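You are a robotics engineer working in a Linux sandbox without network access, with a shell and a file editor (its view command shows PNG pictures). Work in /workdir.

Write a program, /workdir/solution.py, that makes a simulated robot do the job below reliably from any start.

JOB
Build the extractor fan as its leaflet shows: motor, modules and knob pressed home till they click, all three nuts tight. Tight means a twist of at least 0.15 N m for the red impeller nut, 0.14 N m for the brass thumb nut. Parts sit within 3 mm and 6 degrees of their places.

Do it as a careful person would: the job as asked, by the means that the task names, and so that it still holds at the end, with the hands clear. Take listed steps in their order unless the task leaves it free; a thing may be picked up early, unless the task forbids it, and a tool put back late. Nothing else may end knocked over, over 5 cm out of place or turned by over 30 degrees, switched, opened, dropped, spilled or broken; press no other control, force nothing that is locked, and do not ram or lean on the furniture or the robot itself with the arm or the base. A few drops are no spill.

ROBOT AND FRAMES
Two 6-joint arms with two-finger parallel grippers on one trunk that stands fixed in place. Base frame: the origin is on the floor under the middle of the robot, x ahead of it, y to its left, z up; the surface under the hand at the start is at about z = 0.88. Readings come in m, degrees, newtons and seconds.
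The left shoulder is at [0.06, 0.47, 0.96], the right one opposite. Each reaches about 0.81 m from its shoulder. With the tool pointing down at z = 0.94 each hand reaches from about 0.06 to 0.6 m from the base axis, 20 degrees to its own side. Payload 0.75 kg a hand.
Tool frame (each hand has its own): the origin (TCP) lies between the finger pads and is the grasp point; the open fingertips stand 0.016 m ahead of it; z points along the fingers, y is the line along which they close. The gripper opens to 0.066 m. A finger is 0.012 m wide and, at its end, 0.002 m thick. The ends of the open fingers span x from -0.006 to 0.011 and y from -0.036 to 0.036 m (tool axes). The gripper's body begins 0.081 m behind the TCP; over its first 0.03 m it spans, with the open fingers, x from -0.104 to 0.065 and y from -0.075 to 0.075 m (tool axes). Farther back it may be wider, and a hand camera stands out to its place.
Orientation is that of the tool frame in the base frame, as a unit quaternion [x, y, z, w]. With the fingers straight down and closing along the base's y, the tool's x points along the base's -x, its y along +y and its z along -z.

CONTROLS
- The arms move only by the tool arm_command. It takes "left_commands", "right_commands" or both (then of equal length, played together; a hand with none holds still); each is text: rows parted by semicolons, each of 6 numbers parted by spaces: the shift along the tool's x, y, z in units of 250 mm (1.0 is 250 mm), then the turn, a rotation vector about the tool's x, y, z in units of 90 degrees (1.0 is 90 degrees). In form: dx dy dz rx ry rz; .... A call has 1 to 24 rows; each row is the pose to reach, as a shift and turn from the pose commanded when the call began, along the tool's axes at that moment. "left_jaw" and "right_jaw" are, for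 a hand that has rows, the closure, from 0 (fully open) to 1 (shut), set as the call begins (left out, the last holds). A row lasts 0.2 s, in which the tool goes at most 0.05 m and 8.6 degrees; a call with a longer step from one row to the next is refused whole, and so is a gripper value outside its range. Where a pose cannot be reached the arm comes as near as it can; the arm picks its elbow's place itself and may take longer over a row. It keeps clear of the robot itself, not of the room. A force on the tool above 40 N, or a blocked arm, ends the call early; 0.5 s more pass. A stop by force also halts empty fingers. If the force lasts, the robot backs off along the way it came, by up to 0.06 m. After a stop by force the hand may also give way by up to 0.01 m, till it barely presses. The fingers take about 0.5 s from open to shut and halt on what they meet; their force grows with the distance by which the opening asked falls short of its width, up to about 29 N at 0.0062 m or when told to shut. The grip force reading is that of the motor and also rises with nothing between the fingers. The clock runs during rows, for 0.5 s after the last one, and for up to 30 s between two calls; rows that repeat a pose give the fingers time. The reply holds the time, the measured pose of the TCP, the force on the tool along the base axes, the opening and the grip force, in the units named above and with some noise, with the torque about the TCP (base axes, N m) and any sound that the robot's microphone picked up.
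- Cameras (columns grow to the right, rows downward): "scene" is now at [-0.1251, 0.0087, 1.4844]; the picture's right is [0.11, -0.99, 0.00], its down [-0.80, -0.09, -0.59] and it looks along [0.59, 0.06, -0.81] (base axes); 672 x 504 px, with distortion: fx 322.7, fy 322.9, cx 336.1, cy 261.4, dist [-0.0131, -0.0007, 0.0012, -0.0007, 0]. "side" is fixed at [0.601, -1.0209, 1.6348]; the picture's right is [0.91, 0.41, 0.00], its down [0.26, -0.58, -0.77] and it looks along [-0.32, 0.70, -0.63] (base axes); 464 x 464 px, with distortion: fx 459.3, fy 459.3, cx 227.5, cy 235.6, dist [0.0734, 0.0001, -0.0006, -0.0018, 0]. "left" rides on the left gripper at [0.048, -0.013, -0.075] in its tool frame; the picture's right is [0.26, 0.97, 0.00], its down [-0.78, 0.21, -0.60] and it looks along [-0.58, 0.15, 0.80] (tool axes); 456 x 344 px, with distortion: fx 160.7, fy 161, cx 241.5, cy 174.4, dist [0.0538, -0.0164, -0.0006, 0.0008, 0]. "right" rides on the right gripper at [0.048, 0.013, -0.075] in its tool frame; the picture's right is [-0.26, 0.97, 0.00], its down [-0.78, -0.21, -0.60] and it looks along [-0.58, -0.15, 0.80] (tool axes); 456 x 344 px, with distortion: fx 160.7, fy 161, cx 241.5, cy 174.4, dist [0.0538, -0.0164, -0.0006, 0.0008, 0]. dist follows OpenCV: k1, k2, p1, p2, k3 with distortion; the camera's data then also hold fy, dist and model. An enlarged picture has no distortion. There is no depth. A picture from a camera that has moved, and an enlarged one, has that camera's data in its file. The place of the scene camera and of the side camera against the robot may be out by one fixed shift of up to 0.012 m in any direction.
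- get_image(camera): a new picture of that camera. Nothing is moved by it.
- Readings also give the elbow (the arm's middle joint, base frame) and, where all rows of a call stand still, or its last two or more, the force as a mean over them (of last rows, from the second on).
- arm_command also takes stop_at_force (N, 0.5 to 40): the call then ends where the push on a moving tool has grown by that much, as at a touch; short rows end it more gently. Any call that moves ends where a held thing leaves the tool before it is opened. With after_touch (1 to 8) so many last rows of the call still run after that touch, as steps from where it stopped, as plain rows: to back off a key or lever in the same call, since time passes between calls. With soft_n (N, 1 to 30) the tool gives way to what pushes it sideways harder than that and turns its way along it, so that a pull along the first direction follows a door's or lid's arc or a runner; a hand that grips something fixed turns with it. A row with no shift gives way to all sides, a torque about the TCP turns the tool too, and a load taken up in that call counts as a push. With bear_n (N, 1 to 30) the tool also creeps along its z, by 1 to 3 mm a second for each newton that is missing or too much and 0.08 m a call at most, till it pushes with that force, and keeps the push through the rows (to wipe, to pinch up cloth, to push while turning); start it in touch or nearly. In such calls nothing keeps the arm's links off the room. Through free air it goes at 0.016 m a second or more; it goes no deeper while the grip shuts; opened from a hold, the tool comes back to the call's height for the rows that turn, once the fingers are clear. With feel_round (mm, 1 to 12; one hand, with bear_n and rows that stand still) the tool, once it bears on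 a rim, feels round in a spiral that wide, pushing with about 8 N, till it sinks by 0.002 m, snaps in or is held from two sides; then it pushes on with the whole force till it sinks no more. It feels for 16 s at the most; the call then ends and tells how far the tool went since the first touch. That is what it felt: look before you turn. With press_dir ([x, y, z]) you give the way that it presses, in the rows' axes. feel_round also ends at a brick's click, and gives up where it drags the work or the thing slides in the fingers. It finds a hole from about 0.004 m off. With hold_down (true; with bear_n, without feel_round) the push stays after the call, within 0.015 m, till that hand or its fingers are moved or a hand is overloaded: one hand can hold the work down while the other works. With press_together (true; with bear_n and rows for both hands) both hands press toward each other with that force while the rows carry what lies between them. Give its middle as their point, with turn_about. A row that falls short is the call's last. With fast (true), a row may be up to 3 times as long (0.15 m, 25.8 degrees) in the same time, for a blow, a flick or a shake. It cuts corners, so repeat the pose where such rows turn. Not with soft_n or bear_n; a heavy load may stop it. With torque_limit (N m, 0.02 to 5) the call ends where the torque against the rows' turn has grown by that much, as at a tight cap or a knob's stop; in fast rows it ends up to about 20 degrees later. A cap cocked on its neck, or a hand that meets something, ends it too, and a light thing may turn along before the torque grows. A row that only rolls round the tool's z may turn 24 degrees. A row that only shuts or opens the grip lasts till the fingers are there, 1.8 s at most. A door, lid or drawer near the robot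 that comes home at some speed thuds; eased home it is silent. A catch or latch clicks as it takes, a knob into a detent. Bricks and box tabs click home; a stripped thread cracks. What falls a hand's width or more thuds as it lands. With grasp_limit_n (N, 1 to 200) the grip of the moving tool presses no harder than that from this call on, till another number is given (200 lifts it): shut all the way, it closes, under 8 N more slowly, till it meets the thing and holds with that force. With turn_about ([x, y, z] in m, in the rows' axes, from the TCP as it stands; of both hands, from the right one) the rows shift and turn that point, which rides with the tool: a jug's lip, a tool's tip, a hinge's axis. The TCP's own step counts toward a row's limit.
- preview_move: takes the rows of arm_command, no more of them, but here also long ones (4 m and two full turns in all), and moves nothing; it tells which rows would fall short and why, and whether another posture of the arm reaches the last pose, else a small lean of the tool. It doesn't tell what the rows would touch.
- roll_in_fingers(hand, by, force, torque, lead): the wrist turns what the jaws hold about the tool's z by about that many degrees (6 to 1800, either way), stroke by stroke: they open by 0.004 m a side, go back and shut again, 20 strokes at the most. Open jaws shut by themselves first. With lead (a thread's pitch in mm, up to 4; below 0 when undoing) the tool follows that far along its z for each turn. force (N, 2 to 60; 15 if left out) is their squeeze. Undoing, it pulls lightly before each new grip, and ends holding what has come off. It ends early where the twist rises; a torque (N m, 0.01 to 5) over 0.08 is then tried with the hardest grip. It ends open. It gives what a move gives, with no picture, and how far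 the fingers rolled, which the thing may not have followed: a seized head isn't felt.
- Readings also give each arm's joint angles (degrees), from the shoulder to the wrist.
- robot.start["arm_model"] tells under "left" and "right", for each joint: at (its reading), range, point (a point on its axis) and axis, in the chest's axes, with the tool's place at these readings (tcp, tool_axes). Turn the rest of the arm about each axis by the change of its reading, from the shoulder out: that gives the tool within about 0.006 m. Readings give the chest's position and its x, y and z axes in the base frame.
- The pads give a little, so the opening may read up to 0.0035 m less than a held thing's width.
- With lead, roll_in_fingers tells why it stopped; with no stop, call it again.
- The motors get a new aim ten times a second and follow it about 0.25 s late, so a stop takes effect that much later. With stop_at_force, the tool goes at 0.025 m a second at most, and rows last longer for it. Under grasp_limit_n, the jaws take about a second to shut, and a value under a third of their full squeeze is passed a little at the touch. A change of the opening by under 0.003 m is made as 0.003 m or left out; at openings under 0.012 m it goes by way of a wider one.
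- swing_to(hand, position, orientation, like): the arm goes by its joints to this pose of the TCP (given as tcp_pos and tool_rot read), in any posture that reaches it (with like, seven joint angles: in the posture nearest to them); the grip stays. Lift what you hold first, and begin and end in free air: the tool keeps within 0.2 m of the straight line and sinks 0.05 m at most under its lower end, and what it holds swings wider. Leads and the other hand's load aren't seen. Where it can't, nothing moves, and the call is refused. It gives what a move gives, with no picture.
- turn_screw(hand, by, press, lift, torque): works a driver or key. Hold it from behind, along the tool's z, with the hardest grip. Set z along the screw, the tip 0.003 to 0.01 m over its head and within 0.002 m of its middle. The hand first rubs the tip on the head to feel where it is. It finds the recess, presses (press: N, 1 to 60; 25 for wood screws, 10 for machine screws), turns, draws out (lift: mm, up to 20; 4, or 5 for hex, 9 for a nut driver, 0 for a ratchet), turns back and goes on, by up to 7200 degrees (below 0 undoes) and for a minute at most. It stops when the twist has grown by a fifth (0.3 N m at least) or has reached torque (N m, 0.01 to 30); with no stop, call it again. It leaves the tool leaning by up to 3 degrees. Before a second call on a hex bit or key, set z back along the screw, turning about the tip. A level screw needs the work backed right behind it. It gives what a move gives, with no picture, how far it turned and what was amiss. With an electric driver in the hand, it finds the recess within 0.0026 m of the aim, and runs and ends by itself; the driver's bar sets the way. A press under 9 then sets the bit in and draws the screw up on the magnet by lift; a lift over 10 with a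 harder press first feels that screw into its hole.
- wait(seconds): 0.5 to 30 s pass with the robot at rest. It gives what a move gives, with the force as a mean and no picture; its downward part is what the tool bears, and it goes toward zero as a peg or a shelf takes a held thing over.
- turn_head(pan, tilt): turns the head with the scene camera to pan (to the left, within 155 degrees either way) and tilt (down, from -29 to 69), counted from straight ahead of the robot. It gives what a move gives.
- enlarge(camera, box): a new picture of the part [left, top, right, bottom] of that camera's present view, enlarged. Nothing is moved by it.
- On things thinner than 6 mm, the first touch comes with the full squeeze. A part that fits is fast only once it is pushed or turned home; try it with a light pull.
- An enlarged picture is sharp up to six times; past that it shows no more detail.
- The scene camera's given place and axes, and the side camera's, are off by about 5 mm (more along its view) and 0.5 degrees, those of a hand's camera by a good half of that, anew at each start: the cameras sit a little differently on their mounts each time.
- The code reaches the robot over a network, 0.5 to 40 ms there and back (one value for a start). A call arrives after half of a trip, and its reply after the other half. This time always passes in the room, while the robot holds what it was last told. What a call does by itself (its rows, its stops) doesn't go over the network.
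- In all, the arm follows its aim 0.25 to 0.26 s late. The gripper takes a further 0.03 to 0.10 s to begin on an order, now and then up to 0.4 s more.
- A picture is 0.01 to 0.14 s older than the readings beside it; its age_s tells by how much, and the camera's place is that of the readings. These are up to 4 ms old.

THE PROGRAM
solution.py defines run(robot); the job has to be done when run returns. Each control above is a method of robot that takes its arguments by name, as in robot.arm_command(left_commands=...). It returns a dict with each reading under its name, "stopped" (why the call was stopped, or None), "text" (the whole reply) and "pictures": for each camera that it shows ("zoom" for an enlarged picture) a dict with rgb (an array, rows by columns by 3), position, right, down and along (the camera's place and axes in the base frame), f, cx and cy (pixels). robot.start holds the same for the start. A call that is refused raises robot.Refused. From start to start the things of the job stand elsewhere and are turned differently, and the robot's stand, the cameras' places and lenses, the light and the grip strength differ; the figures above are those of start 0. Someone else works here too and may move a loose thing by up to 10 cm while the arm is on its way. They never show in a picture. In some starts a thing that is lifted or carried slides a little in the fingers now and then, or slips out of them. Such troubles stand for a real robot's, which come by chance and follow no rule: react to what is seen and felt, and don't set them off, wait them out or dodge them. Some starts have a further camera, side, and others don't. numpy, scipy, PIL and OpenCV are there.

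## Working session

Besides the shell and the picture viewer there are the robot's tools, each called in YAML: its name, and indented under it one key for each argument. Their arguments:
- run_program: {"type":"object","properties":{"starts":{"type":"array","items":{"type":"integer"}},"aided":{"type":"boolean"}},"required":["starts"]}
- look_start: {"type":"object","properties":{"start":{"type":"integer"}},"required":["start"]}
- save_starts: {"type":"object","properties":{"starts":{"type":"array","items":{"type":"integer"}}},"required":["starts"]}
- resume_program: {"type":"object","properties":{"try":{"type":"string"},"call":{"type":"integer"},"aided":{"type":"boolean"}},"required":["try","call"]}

Start 0 reads:
clock: 0.0
left_tcp_pos: [0.2917, 0.2021, 1.1012]
left_tool_rot: [0.0, 1.0, 0.005, -0.004]
left_wrist_force: [-0.4, -1.0, 1.0]
left_moment: [0.07, 0.0, 0.01]
left_finger_gap: 0.066
left_gripper_force: 0.0
left_joint angles: [49.1, 0.0, 0.0, 82.1, 0.0, 98.7, 49.1]
left_elbow: [0.0991, 0.4252, 1.26]
right_tcp_pos: [0.2828, -0.0674, 1.1005]
right_tool_rot: [0.0, 1.0, -0.006, -0.003]
right_wrist_force: [-0.2, -0.4, -0.9]
right_moment: [0.0, -0.07, 0.06]
right_finger_gap: 0.066
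right_gripper_force: 0.1
right_joint angles: [61.1, 24.1, 0.0, 48.3, 0.0, 108.4, 61.0]
right_elbow: [0.146, -0.315, 1.2089]
chest position: [0.0001, 0.0003, 0.96]
chest axes: [[1.0, 0.0, 0.0], [0.0, 1.0, 0.0], [0.0, 0.0, 1.0]]
head pan, tilt: [6.1, 53.9]
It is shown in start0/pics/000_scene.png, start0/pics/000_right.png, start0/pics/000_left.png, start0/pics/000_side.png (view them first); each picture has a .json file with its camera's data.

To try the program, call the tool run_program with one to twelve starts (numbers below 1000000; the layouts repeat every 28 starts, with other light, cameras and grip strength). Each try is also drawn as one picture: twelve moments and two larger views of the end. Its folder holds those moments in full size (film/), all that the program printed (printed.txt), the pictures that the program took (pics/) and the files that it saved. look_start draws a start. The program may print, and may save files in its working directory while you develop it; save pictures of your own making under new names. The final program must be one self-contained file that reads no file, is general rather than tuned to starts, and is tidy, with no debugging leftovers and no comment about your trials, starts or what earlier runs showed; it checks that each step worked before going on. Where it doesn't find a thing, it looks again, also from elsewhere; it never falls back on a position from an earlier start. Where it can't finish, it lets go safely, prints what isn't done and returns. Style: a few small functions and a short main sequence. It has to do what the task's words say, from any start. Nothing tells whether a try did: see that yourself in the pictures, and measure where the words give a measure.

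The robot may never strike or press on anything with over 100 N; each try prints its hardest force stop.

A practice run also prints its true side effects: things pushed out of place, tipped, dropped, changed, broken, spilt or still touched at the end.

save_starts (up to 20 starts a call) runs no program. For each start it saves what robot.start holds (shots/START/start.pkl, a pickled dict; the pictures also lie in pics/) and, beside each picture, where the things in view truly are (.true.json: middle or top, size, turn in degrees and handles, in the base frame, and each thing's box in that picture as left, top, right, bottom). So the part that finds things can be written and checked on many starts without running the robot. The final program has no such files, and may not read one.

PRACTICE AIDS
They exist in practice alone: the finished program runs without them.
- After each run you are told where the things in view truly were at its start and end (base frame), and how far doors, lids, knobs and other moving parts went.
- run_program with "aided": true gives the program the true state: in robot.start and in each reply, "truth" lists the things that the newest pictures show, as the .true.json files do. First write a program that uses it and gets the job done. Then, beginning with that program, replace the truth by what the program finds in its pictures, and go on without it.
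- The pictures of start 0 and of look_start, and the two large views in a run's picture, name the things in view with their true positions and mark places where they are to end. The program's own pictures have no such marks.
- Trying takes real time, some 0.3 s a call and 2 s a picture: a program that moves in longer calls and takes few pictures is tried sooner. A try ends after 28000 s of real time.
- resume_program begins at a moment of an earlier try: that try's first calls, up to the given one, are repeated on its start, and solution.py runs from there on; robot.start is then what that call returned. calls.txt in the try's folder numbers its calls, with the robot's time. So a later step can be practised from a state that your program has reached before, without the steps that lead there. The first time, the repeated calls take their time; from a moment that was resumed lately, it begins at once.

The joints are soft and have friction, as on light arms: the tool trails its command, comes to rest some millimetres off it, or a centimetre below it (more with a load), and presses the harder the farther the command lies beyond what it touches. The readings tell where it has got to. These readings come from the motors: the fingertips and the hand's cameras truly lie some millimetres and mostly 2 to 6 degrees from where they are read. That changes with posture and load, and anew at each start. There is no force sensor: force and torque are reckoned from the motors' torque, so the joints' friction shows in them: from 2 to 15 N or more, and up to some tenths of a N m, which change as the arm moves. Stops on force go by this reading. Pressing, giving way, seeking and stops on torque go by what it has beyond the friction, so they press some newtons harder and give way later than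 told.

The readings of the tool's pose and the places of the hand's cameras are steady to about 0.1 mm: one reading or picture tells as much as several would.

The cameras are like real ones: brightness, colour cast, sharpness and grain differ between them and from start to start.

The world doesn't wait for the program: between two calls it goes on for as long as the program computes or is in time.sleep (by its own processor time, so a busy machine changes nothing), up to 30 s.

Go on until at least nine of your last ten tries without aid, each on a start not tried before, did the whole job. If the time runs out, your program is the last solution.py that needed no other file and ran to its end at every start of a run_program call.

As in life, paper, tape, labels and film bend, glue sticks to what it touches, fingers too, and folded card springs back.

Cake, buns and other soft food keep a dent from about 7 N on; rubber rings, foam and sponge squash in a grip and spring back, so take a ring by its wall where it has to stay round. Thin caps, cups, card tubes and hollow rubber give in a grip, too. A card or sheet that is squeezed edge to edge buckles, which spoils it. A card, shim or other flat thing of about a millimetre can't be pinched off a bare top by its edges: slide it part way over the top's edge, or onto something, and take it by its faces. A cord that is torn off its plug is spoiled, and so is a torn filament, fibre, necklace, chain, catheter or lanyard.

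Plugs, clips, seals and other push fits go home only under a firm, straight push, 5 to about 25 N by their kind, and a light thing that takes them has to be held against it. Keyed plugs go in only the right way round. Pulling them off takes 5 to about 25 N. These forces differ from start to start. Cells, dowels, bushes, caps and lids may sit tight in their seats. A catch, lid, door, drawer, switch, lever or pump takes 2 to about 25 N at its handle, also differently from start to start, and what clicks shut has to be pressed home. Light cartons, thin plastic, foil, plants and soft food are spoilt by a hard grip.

```bash
cd /workdir; ls -laR . | head -60; cat start0/pics/*.json; nproc; free -g; python3 -V
```

```text
.:
total 16
drwxr-xr-x  4 agent agent 4096 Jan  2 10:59 .
drwxr-xr-x 22 root  root  4096 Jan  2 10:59 ..
drwxr-xr-x  2 agent agent 4096 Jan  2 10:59 pics
drwxr-xr-x  3 agent agent 4096 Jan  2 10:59 start0

./pics:
total 8
drwxr-xr-x 2 agent agent 4096 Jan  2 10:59 .
drwxr-xr-x 4 agent agent 4096 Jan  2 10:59 ..

./start0:
total 12
drwxr-xr-x 3 agent agent 4096 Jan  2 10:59 .
drwxr-xr-x 4 agent agent 4096 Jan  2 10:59 ..
drwxr-xr-x 2 agent agent 4096 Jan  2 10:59 pics

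./start0/pics:
total 1304
drwxr-xr-x 2 agent agent   4096 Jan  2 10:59 .
drwxr-xr-x 3 agent agent   4096 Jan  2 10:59 ..
-rw-r--r-- 1 agent agent    275 Jan  1  1970 000_left.json
-rw-r--r-- 1 agent agent 226331 Jan  1  1970 000_left.png
-rw-r--r-- 1 agent agent    278 Jan  1  1970 000_right.json
-rw-r--r-- 1 agent agent 251011 Jan  1  1970 000_right.png
-rw-r--r-- 1 agent agent    279 Jan  1  1970 000_scene.json
-rw-r--r-- 1 agent agent 506621 Jan  1  1970 000_scene.png
-rw-r--r-- 1 agent agent    275 Jan  1  1970 000_side.json
-rw-r--r-- 1 agent agent 318698 Jan  1  1970 000_side.png
{"position": [0.2432, 0.1883, 1.1774], "right": [-0.2549, 0.9669, 0.0146], "down": [0.7807, 0.1969, 0.5931], "along": [0.5706, 0.1626, -0.805], "f": 160.7, "cx": 241.5, "cy": 174.4, "fy": 161.0, "dist": [0.0538, -0.0164, -0.0006, 0.0008, 0], "model": "radial", "age_s": 0.02}{"position": [0.2347, -0.0537, 1.1754], "right": [0.2578, 0.9661, -0.0103], "down": [0.7784, -0.2014, 0.5946], "along": [0.5724, -0.1613, -0.804], "f": 160.7, "cx": 241.5, "cy": 174.4, "fy": 161.0, "dist": [0.0538, -0.0164, -0.0006, 0.0008, 0], "model": "radial", "age_s": 0.04}{"position": [-0.1251, 0.0087, 1.4844], "right": [0.1057, -0.9944, 0.0], "down": [-0.8035, -0.0854, -0.5891], "along": [0.5858, 0.0623, -0.8081], "f": 322.7, "cx": 336.1, "cy": 261.4, "fy": 322.9, "dist": [-0.0131, -0.0007, 0.0012, -0.0007, 0], "model": "radial", "age_s": 0.018}{"position": [0.601, -1.0209, 1.6348], "right": [0.9112, 0.412, 0.0], "down": [0.2611, -0.5773, -0.7737], "along": [-0.3187, 0.7049, -0.6336], "f": 459.3, "cx": 227.5, "cy": 235.6, "fy": 459.3, "dist": [0.0734, 0.0001, -0.0006, -0.0018, 0], "model": "radial", "age_s": 0.122}2
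               total        used        free      shared  buff/cache   available
Mem:               3           0           3           0           0           3
Swap:              0           0           0
Python 3.13.15
```

View /workdir/start0/pics/000_scene.png

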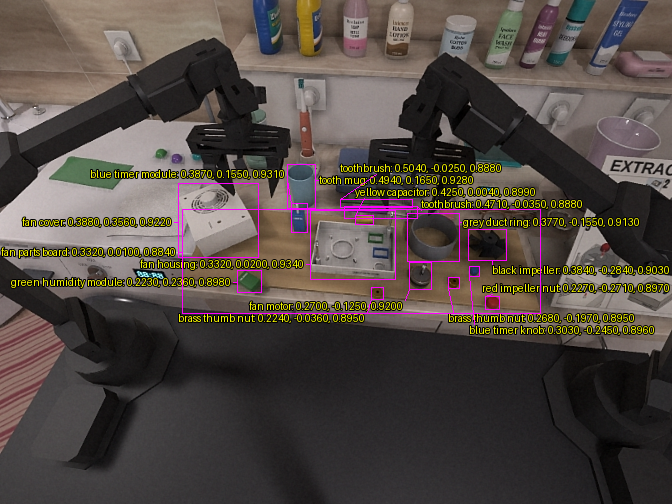

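View /workdir/start0/pics/000_right.png

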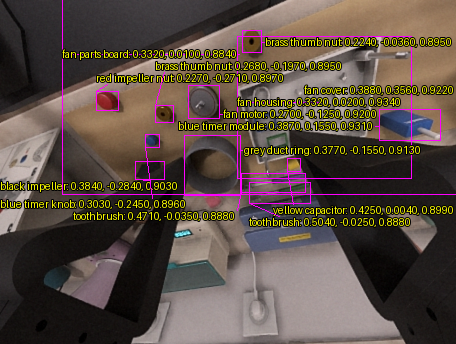

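View /workdir/start0/pics/000_left.png

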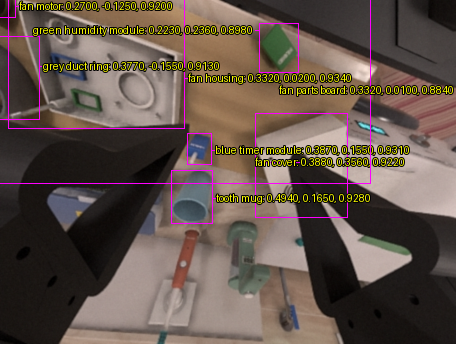

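View /workdir/start0/pics/000_side.png

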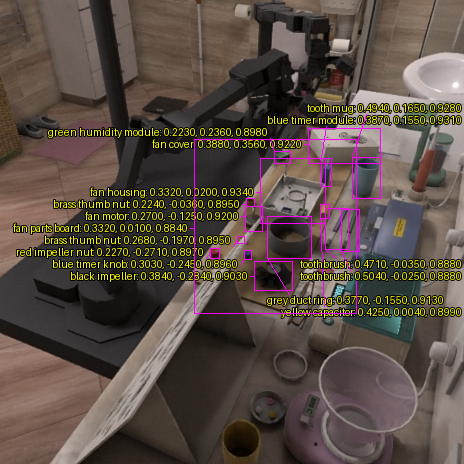

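save_starts:
  starts: [0,1,2,3,4,5,6,7,8,9,10,11,12,13]

```text
shots/0: start.pkl, pics/000_scene.true.json, pics/000_right.true.json, pics/000_left.true.json, pics/000_side.true.json
shots/1: start.pkl, pics/000_scene.true.json, pics/000_right.true.json, pics/000_left.true.json, pics/000_side.true.json
shots/2: start.pkl, pics/000_scene.true.json, pics/000_right.true.json, pics/000_left.true.json, pics/000_side.true.json
shots/3: start.pkl, pics/000_scene.true.json, pics/000_right.true.json, pics/000_left.true.json, pics/000_side.true.json
shots/4: start.pkl, pics/000_scene.true.json, pics/000_right.true.json, pics/000_left.true.json, pics/000_side.true.json
shots/5: start.pkl, pics/000_scene.true.json, pics/000_right.true.json, pics/000_left.true.json, pics/000_side.true.json
shots/6: start.pkl, pics/000_scene.true.json, pics/000_right.true.json, pics/000_left.true.json, pics/000_side.true.json
shots/7: start.pkl, pics/000_scene.true.json, pics/000_right.true.json, pics/000_left.true.json, pics/000_side.true.json
shots/8: start.pkl, pics/000_scene.true.json, pics/000_right.true.json, pics/000_left.true.json, pics/000_side.true.json
shots/9: start.pkl, pics/000_scene.true.json, pics/000_right.true.json, pics/000_left.true.json, pics/000_side.true.json
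shots/10: start.pkl, pics/000_scene.true.json, pics/000_right.true.json, pics/000_left.true.json, pics/000_side.true.json
shots/11: start.pkl, pics/000_scene.true.json, pics/000_right.true.json, pics/000_left.true.json, pics/000_side.true.json
shots/12: start.pkl, pics/000_scene.true.json, pics/000_right.true.json, pics/000_left.true.json, pics/000_side.true.json
shots/13: start.pkl, pics/000_scene.true.json, pics/000_right.true.json, pics/000_left.true.json, pics/000_side.true.json
```

```bash
cd /workdir; ls -R shots | head -40; cat shots/0/pics/*scene*.true.json; python3 -c "
import pickle
d=pickle.load(open('shots/0/start.pkl','rb'))
for k,v in d.items():
    if k!='pictures': print(k,v)
"; pip list 2>/dev/null
```

```text
shots:
0
1
10
11
12
13
2
3
4
5
6
7
8
9

shots/0:
pics
start.pkl

shots/0/pics:
000_left.json
000_left.png
000_left.true.json
000_right.json
000_right.png
000_right.true.json
000_scene.json
000_scene.png
000_scene.true.json
000_side.json
000_side.png
000_side.true.json

shots/1:
pics
start.pkl

shots/1/pics:
000_left.json
{"time_s": 0.0, "things": [{"name": "fan housing", "centre": [0.332, 0.02, 0.934], "size": [0.18, 0.13, 0.091], "yaw": -90.0, "tilt": 0, "foot_top_z": [0.889, 0.98], "box": [310, 210, 395, 279]}, {"name": "grey duct ring", "centre": [0.377, -0.155, 0.913], "size": [0.104, 0.104, 0.048], "yaw": -90.0, "tilt": 0, "foot_top_z": [0.889, 0.937], "box": [407, 213, 459, 261]}, {"name": "black impeller", "centre": [0.384, -0.284, 0.903], "size": [0.085, 0.087, 0.028], "yaw": -90.0, "tilt": 0, "foot_top_z": [0.889, 0.917], "box": [468, 229, 506, 260]}, {"name": "fan cover", "centre": [0.388, 0.356, 0.922], "size": [0.18, 0.13, 0.067], "yaw": -144.0, "tilt": 7, "foot_top_z": [0.877, 0.968], "box": [178, 183, 258, 257]}, {"name": "fan motor",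 "centre": [0.27, -0.125, 0.92], "size": [0.044, 0.044, 0.062], "yaw": -90.0, "tilt": 0, "foot_top_z": [0.889, 0.951], "box": [409, 262, 431, 289]}, {"name": "red impeller nut", "centre": [0.227, -0.271, 0.897], "size": [0.024, 0.024, 0.016], "yaw": 6.0, "tilt": 0, "foot_top_z": [0.889, 0.905], "box": [485, 296, 499, 309]}, {"name": "blue timer module", "centre": [0.387, 0.155, 0.931], "size": [0.028, 0.018, 0.085], "yaw": -90.0, "tilt": 0, "foot_top_z": [0.889, 0.974], "box": [291, 203, 307, 232]}, {"name": "green humidity module", "centre": [0.223, 0.236, 0.898], "size": [0.028, 0.018, 0.043], "yaw": 152.0, "tilt": 90, "foot_top_z": [0.889, 0.907], "box": [237, 270, 261, 292]}, {"name": "yellow capacitor", "centre": [0.425, 0.004, 0.899], "size": [0.02, 0.02, 0.042], "yaw": 10.0, "tilt": 90, "foot_top_z": [0.889, 0.909], "box": [355, 215, 373, 224]}, {"name": "brass thumb nut", "centre": [0.268, -0.197, 0.895], "size": [0.022, 0.022, 0.013], "yaw": -107.0, "tilt": 0, "foot_top_z": [0.889, 0.902], "box": [448, 277, 459, 288]}, {"name": "brass thumb nut", "centre": [0.224, -0.036, 0.895], "size": [0.022, 0.022, 0.013], "yaw": 62.0, "tilt": 0, "foot_top_z": [0.889, 0.902], "box": [371, 287, 383, 299]}, {"name": "blue timer knob", "centre": [0.303, -0.245, 0.896], "size": [0.018, 0.018, 0.015], "yaw": -35.0, "tilt": 0, "foot_top_z": [0.889, 0.904], "box": [469, 266, 479, 276]}, {"name": "fan parts board", "centre": [0.332, 0.01, 0.884], "size": [0.76, 0.22, 0.009], "yaw": -90.0, "tilt": 0, "foot_top_z": [0.88, 0.889], "box": [182, 209, 540, 313]}, {"name": "tooth mug", "centre": [0.494, 0.165, 0.928], "size": [0.066, 0.063, 0.095], "yaw": 0.0, "tilt": 0, "foot_top_z": [0.88, 0.975], "box": [287, 164, 315, 208]}, {"name": "toothbrush", "centre": [0.471, -0.035, 0.888], "size":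 [0.186, 0.012, 0.016], "yaw": -92.0, "tilt": 0, "foot_top_z": [0.88, 0.896], "box": [344, 206, 417, 218]}, {"name": "toothbrush", "centre": [0.504, -0.025, 0.888], "size": [0.186, 0.012, 0.016], "yaw": -88.0, "tilt": 0, "foot_top_z": [0.88, 0.896], "box": [340, 199, 412, 207]}]}stopped None
text clock: 0.0
left_tcp_pos: [0.2917, 0.2021, 1.1012]
left_tool_rot: [0.0, 1.0, 0.005, -0.004]
left_wrist_force: [-0.4, -1.0, 1.0]
left_moment: [0.07, 0.0, 0.01]
left_finger_gap: 0.066
left_gripper_force: 0.0
left_joint angles: [49.1, 0.0, 0.0, 82.1, 0.0, 98.7, 49.1]
left_elbow: [0.0991, 0.4252, 1.26]
right_tcp_pos: [0.2828, -0.0674, 1.1005]
right_tool_rot: [0.0, 1.0, -0.006, -0.003]
right_wrist_force: [-0.2, -0.4, -0.9]
right_moment: [0.0, -0.07, 0.06]
right_finger_gap: 0.066
right_gripper_force: 0.1
right_joint angles: [61.1, 24.1, 0.0, 48.3, 0.0, 108.4, 61.0]
right_elbow: [0.146, -0.315, 1.2089]
chest position: [0.0001, 0.0003, 0.96]
chest axes: [[1.0, 0.0, 0.0], [0.0, 1.0, 0.0], [0.0, 0.0, 1.0]]
head pan, tilt: [6.1, 53.9]
clock 0.0
left_tcp_pos [0.2917, 0.2021, 1.1012]
left_tool_rot [0.0, 1.0, 0.005, -0.004]
left_wrist_force [-0.4, -1.0, 1.0]
left_moment [0.07, 0.0, 0.01]
left_finger_gap 0.066
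left_gripper_force 0.0
left_joint angles [49.1, 0.0, 0.0, 82.1, 0.0, 98.7, 49.1]
left_elbow [0.0991, 0.4252, 1.26]
right_tcp_pos [0.2828, -0.0674, 1.1005]
right_tool_rot [0.0, 1.0, -0.006, -0.003]
right_wrist_force [-0.2, -0.4, -0.9]
right_moment [0.0, -0.07, 0.06]
right_finger_gap 0.066
right_gripper_force 0.1
right_joint angles [61.1, 24.1, 0.0, 48.3, 0.0, 108.4, 61.0]
right_elbow [0.146, -0.315, 1.2089]
chest position [0.0001, 0.0003, 0.96]
chest axes [[1.0, 0.0, 0.0], [0.0, 1.0, 0.0], [0.0, 0.0, 1.0]]
head pan, tilt [6.1, 53.9]
arm_model {'left': {'at': [49.14, 0.02, 0.0, 82.11, -0.02, 98.66, 49.12], 'range': [[-175.0, 175.0], [-104.0, 70.0], [0.0, 0.0], [2.0, 178.0], [-175.0, 175.0], [-105.0, 126.0], [-175.0, 175.0]], 'point': [[0.06, 0.47, -0.048], [0.06, 0.47, 0.0], [0.06, 0.47, 0.0], [0.099, 0.4249, 0.3], [0.2286, 0.275, 0.3274], [0.2934, 0.2001, 0.3411], [0.2925, 0.2012, 0.2363]], 'axis': [[0.0, 0.0, -1.0], [0.7564, 0.6542, 0.0], [0.0, 0.0, 0.0], [0.7564, 0.6542, 0.0], [-0.648, 0.7492, -0.1369], [0.7563, 0.6542, 0.0003], [0.0088, -0.0106, 0.9999]], 'slides': [False, False, False, False, False, False, False], 'tcp': [0.2917, 0.2022, 0.1413], 'tool_axes': [[-1.0, -0.0005, 0.008], [-0.0004, 0.9999, 0.0106], [-0.008, 0.0106, -0.9999]]}, 'right': {'at': [61.06, 24.12, 0.0, 48.26, -0.01, 108.38, 61.01], 'range': [[-175.0, 175.0], [-104.0, 70.0], [0.0, 0.0], [2.0, 178.0], [-175.0, 175.0], [-105.0, 126.0], [-175.0, 175.0]], 'point': [[0.06, -0.47, -0.0481], [0.06, -0.47, 0.0], [0.06, -0.47, 0.0], [0.1456, -0.3151, 0.2495], [0.2379, -0.1483, 0.31], [0.284, -0.0649, 0.3402], [0.2833, -0.0661, 0.2355]], 'axis': [[0.0, 0.0, 1.0], [-0.8751, 0.4839, 0.0], [0.0, 0.0, 0.0], [-0.8751, 0.4839, 0.0], [0.4612, 0.8341, 0.3026], [-0.8751, 0.484, -0.0002], [-0.0063, -0.0117, -0.9999]],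 'slides': [False, False, False, False, False, False, False], 'tcp': [0.2828, -0.0673, 0.1405], 'tool_axes': [[-1.0, 0.0, 0.0055], [-0.0001, 0.9999, -0.0117], [-0.0055, -0.0117, -0.9999]]}}
```

```bash
cd /workdir; cat > solution.py <<'E'
import numpy as np
from PIL import Image
def run(robot):
    r=robot.turn_head(pan=-50,tilt=45)
    print(r['text'])
    r=robot.get_image(camera='scene')
    print(r.keys(), r['pictures'].keys(), {k:v for k,v in r['pictures']['scene'].items() if k!='rgb'})
    r=robot.enlarge(camera='scene',box=[200,100,480,350])
    print({k:v for k,v in r['pictures']['zoom'].items() if k!='rgb'})
    r=robot.turn_head(pan=0,tilt=54)
    for b in ([200,160,350,300],[320,160,470,300],[420,180,570,320]):
        robot.enlarge(camera='scene',box=b)
E
python3 -m pip list 2>/dev/null; python3 -c "import cv2,scipy,numpy;print(cv2.__version__,scipy.__version__,numpy.__version__)"; python3 -c "import matplotlib"; python3 -c "import torch"; which gcc g++ cc
python3 - <<'E'
from PIL import Image
ims=[Image.open(f'/workdir/shots/{i}/pics/000_scene.png') for i in range(1,7)]
W=Image.new('RGB',(672*3,504*2))
for i,m in enumerate(ims): W.paste(m,(672*(i%3),504*(i//3)))
W.save('/tmp/m.png')
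E
```

```text
4.12.0 1.16.1 2.3.5Traceback (most recent call last):
  File "<string>", line 1, in <module>
    import matplotlib
ModuleNotFoundError: No module named 'matplotlib'
Traceback (most recent call last):
  File "<string>", line 1, in <module>
    import torch
ModuleNotFoundError: No module named 'torch'
which: no gcc in (/usr/local/sbin:/usr/local/bin:/usr/sbin:/usr/bin:/sbin:/bin)
which: no g++ in (/usr/local/sbin:/usr/local/bin:/usr/sbin:/usr/bin:/sbin:/bin)
which: no cc in (/usr/local/sbin:/usr/local/bin:/usr/sbin:/usr/bin:/sbin:/bin)
```

run_program:
  starts: [0]
  aided: true

```text
start 0: the program ran to its end; ended at 3 s after 7 calls; force stops 0; side effects: none; picture: runs/002_start0/film.png
truly, at the start (base frame, m): fan housing middle [0.332, 0.02, 0.934], turned -90.0 degrees; grey duct ring middle [0.377, -0.155, 0.913], turned -90.0 degrees; black impeller middle [0.384, -0.284, 0.903], turned -90.0 degrees; fan cover middle [0.388, 0.356, 0.922], turned -144.0 degrees; fan motor middle [0.27, -0.125, 0.92], turned -90.0 degrees; red impeller nut middle [0.227, -0.271, 0.897], turned 6.0 degrees; blue timer module middle [0.387, 0.155, 0.931], turned -90.0 degrees; green humidity module middle [0.223, 0.236, 0.898], turned 152.0 degrees; yellow capacitor middle [0.425, 0.004, 0.899], turned 10.0 degrees; brass thumb nut middle [0.268, -0.197, 0.895], turned -107.0 degrees; brass thumb nut middle [0.224, -0.036, 0.895], turned 62.0 degrees; blue timer knob middle [0.303, -0.245, 0.896], turned -35.0 degrees; fan parts board middle [0.332, 0.01, 0.884], turned -90.0 degrees; tooth mug middle [0.494, 0.165, 0.928], turned 0.0 degrees; toothbrush middle [0.471, -0.035, 0.888], turned -92.0 degrees; toothbrush middle [0.504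, -0.025, 0.888], turned -88.0 degrees
truly, at the end (base frame, m): fan housing middle [0.332, 0.02, 0.934], turned -90.0 degrees; grey duct ring middle [0.377, -0.155, 0.913], turned -90.0 degrees; black impeller middle [0.384, -0.284, 0.903], turned -90.0 degrees; fan cover middle [0.388, 0.356, 0.922], turned -144.0 degrees; fan motor middle [0.27, -0.125, 0.92], turned -90.0 degrees; red impeller nut middle [0.227, -0.271, 0.897], turned 6.0 degrees; blue timer module middle [0.387, 0.155, 0.931], turned -90.0 degrees; green humidity module middle [0.223, 0.236, 0.898], turned 152.0 degrees; yellow capacitor middle [0.425, 0.004, 0.899], turned 10.0 degrees; brass thumb nut middle [0.268, -0.197, 0.895], turned -107.0 degrees; brass thumb nut middle [0.224, -0.036, 0.895], turned 62.0 degrees; blue timer knob middle [0.303, -0.245, 0.896], turned -35.0 degrees; fan parts board middle [0.332, 0.01, 0.884], turned -90.0 degrees; tooth mug middle [0.494, 0.165, 0.928], turned 0.0 degrees; toothbrush middle [0.471, -0.035, 0.888], turned -92.0 degrees; toothbrush middle [0.504, -0.025, 0.888], turned -88.0 degrees
clock: 1.7
left_tcp_pos: [0.2917, 0.2021, 1.1012]
left_tool_rot: [0.0, 1.0, 0.005, -0.004]
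left_wrist_force: [1.8, -2.1, 3.5]
left_moment: [0.24, 0.06, 0.03]
left_finger_gap: 0.066
left_gripper_force: 0.0
left_joint angles: [49.1, 0.0, 0.0, 82.1, 0.0, 98.7, 49.1]
left_elbow: [0.0991, 0.4252, 1.26]
right_tcp_pos: [0.2823, -0.0677, 1.1015]
right_tool_rot: [0.0, 1.0, -0.006, -0.003]
right_wrist_force: [-8.2, -15.3, -11.9]
right_moment: [0.37, -0.29, -0.08]
right_finger_gap: 0.066
right_gripper_force: 0.0
right_joint angles: [61.1, 24.1, 0.0, 48.1, 0.1, 108.6, 61.0]
right_elbow: [0.146, -0.315, 1.2089]
chest position: [0.0001, 0.0003, 0.96]
chest axes: [[1.0, 0.0, 0.0], [0.0, 1.0, 0.0], [0.0, 0.0, 1.0]]
head pan, tilt: [-50.0, 45.0]
dict_keys(['stopped', 'text', 'taken', 'truth', 'pictures']) dict_keys(['scene']) {'position': array([-0.1477, -0.0708,  1.4981]), 'right': array([-0.7664, -0.6424,  0.    ]), 'down': array([-0.4542,  0.5419, -0.7071]), 'along': array([ 0.4543, -0.5419, -0.7071]), 'f': 322.7, 'cx': 336.1, 'cy': 261.4, 'fy': 322.9, 'dist': array([-0.0131, -0.0007,  0.0012, -0.0007,  0.    ]), 'model': 'radial', 'age_s': 0.03}
{'position': array([-0.1477, -0.0708,  1.4981]), 'right': array([-0.7664, -0.6424,  0.    ]), 'down': array([-0.4542,  0.5419, -0.7071]), 'along': array([ 0.4542, -0.5419, -0.7071]), 'f': 648.8, 'cx': 327.6, 'cy': 327.1, 'age_s': 0.017}
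```

View /tmp/m.png

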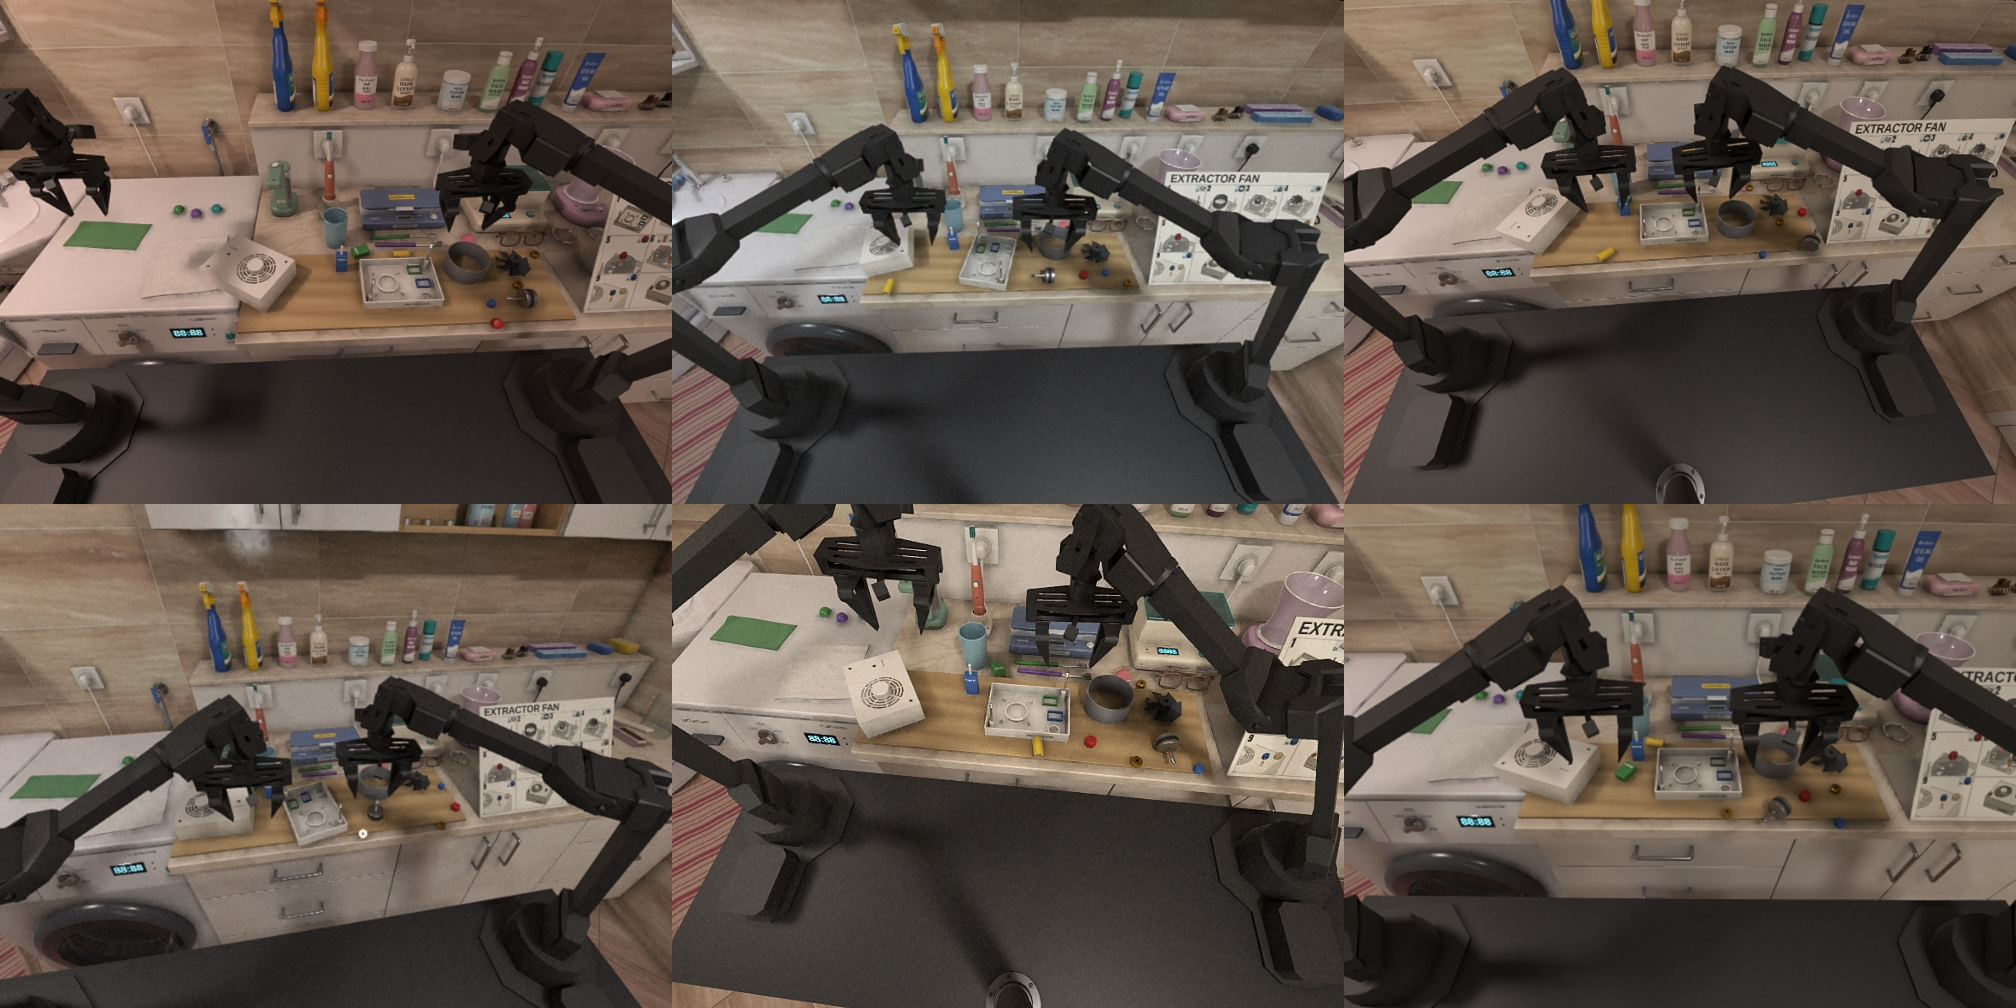

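```bash
cd /workdir; ls runs/002_start0 runs/002_start0/pics; cat runs/002_start0/calls.txt; python3 - <<'E'
import json
for s in range(14):
    d={}
    import glob
    th=None
    for f in glob.glob(f'/workdir/shots/{s}/pics/*.true.json'):
        for t in json.load(open(f))['things']:
            d[(t['name'],tuple(t['centre']))]=t
    print('---',s)
    for k in sorted(d):
        t=d[k]
        print('   %-22s'%t['name'],t['centre'],t['size'],'yaw',t['yaw'],'tilt',t['tilt'],t['foot_top_z'], {k:v for k,v in t.items() if k not in('name','centre','size','yaw','tilt','foot_top_z','box')} or '')
E
```

```text
runs/002_start0:
calls.txt
film
film.png
pics
printed.txt
solution.py

runs/002_start0/pics:
000_left.json
000_left.png
000_right.json
000_right.png
000_scene.json
000_scene.png
000_side.json
000_side.png
002_scene.json
002_scene.png
003_zoom.json
003_zoom.png
005_zoom.json
005_zoom.png
006_zoom.json
006_zoom.png
007_zoom.json
007_zoom.png
1 1.7 s turn_head
2 1.7 s get_image
3 1.7 s enlarge
4 3.3 s turn_head
5 3.3 s enlarge
6 3.3 s enlarge
7 3.3 s enlarge
--- 0
   black impeller         [0.384, -0.284, 0.903] [0.085, 0.087, 0.028] yaw -90.0 tilt 0 [0.889, 0.917] 
   blue timer knob        [0.303, -0.245, 0.896] [0.018, 0.018, 0.015] yaw -35.0 tilt 0 [0.889, 0.904] 
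   blue timer module      [0.387, 0.155, 0.931] [0.028, 0.018, 0.085] yaw -90.0 tilt 0 [0.889, 0.974] 
   brass thumb nut        [0.224, -0.036, 0.895] [0.022, 0.022, 0.013] yaw 62.0 tilt 0 [0.889, 0.902] 
   brass thumb nut        [0.268, -0.197, 0.895] [0.022, 0.022, 0.013] yaw -107.0 tilt 0 [0.889, 0.902] 
   fan cover              [0.388, 0.356, 0.922] [0.18, 0.13, 0.067] yaw -144.0 tilt 7 [0.877, 0.968] 
   fan housing            [0.332, 0.02, 0.934] [0.18, 0.13, 0.091] yaw -90.0 tilt 0 [0.889, 0.98] 
   fan motor              [0.27, -0.125, 0.92] [0.044, 0.044, 0.062] yaw -90.0 tilt 0 [0.889, 0.951] 
   fan parts board        [0.332, 0.01, 0.884] [0.76, 0.22, 0.009] yaw -90.0 tilt 0 [0.88, 0.889] 
   green humidity module  [0.223, 0.236, 0.898] [0.028, 0.018, 0.043] yaw 152.0 tilt 90 [0.889, 0.907] 
   grey duct ring         [0.377, -0.155, 0.913] [0.104, 0.104, 0.048] yaw -90.0 tilt 0 [0.889, 0.937] 
   red impeller nut       [0.227, -0.271, 0.897] [0.024, 0.024, 0.016] yaw 6.0 tilt 0 [0.889, 0.905] 
   tooth mug              [0.494, 0.165, 0.928] [0.066, 0.063, 0.095] yaw 0.0 tilt 0 [0.88, 0.975] 
   toothbrush             [0.471, -0.035, 0.888] [0.186, 0.012, 0.016] yaw -92.0 tilt 0 [0.88, 0.896] 
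   toothbrush             [0.504, -0.025, 0.888] [0.186, 0.012, 0.016] yaw -88.0 tilt 0 [0.88, 0.896] 
   yellow capacitor       [0.425, 0.004, 0.899] [0.02, 0.02, 0.042] yaw 10.0 tilt 90 [0.889, 0.909] 
--- 1
   black impeller         [0.384, -0.484, 0.903] [0.085, 0.087, 0.028] yaw -90.0 tilt 0 [0.889, 0.917] 
   blue timer knob        [0.265, -0.384, 0.896] [0.018, 0.018, 0.015] yaw 40.0 tilt 0 [0.889, 0.904] 
   blue timer module      [0.387, -0.045, 0.931] [0.028, 0.018, 0.085] yaw -90.0 tilt 0 [0.889, 0.974] 
   brass thumb nut        [0.315, -0.469, 0.895] [0.022, 0.022, 0.013] yaw 93.0 tilt 0 [0.889, 0.902] 
   brass thumb nut        [0.412, -0.558, 0.895] [0.022, 0.022, 0.013] yaw 132.0 tilt 0 [0.889, 0.902] Traceback (most recent call last):
  File "<stdin>", line 12, in <module>
KeyError: 'size'
```

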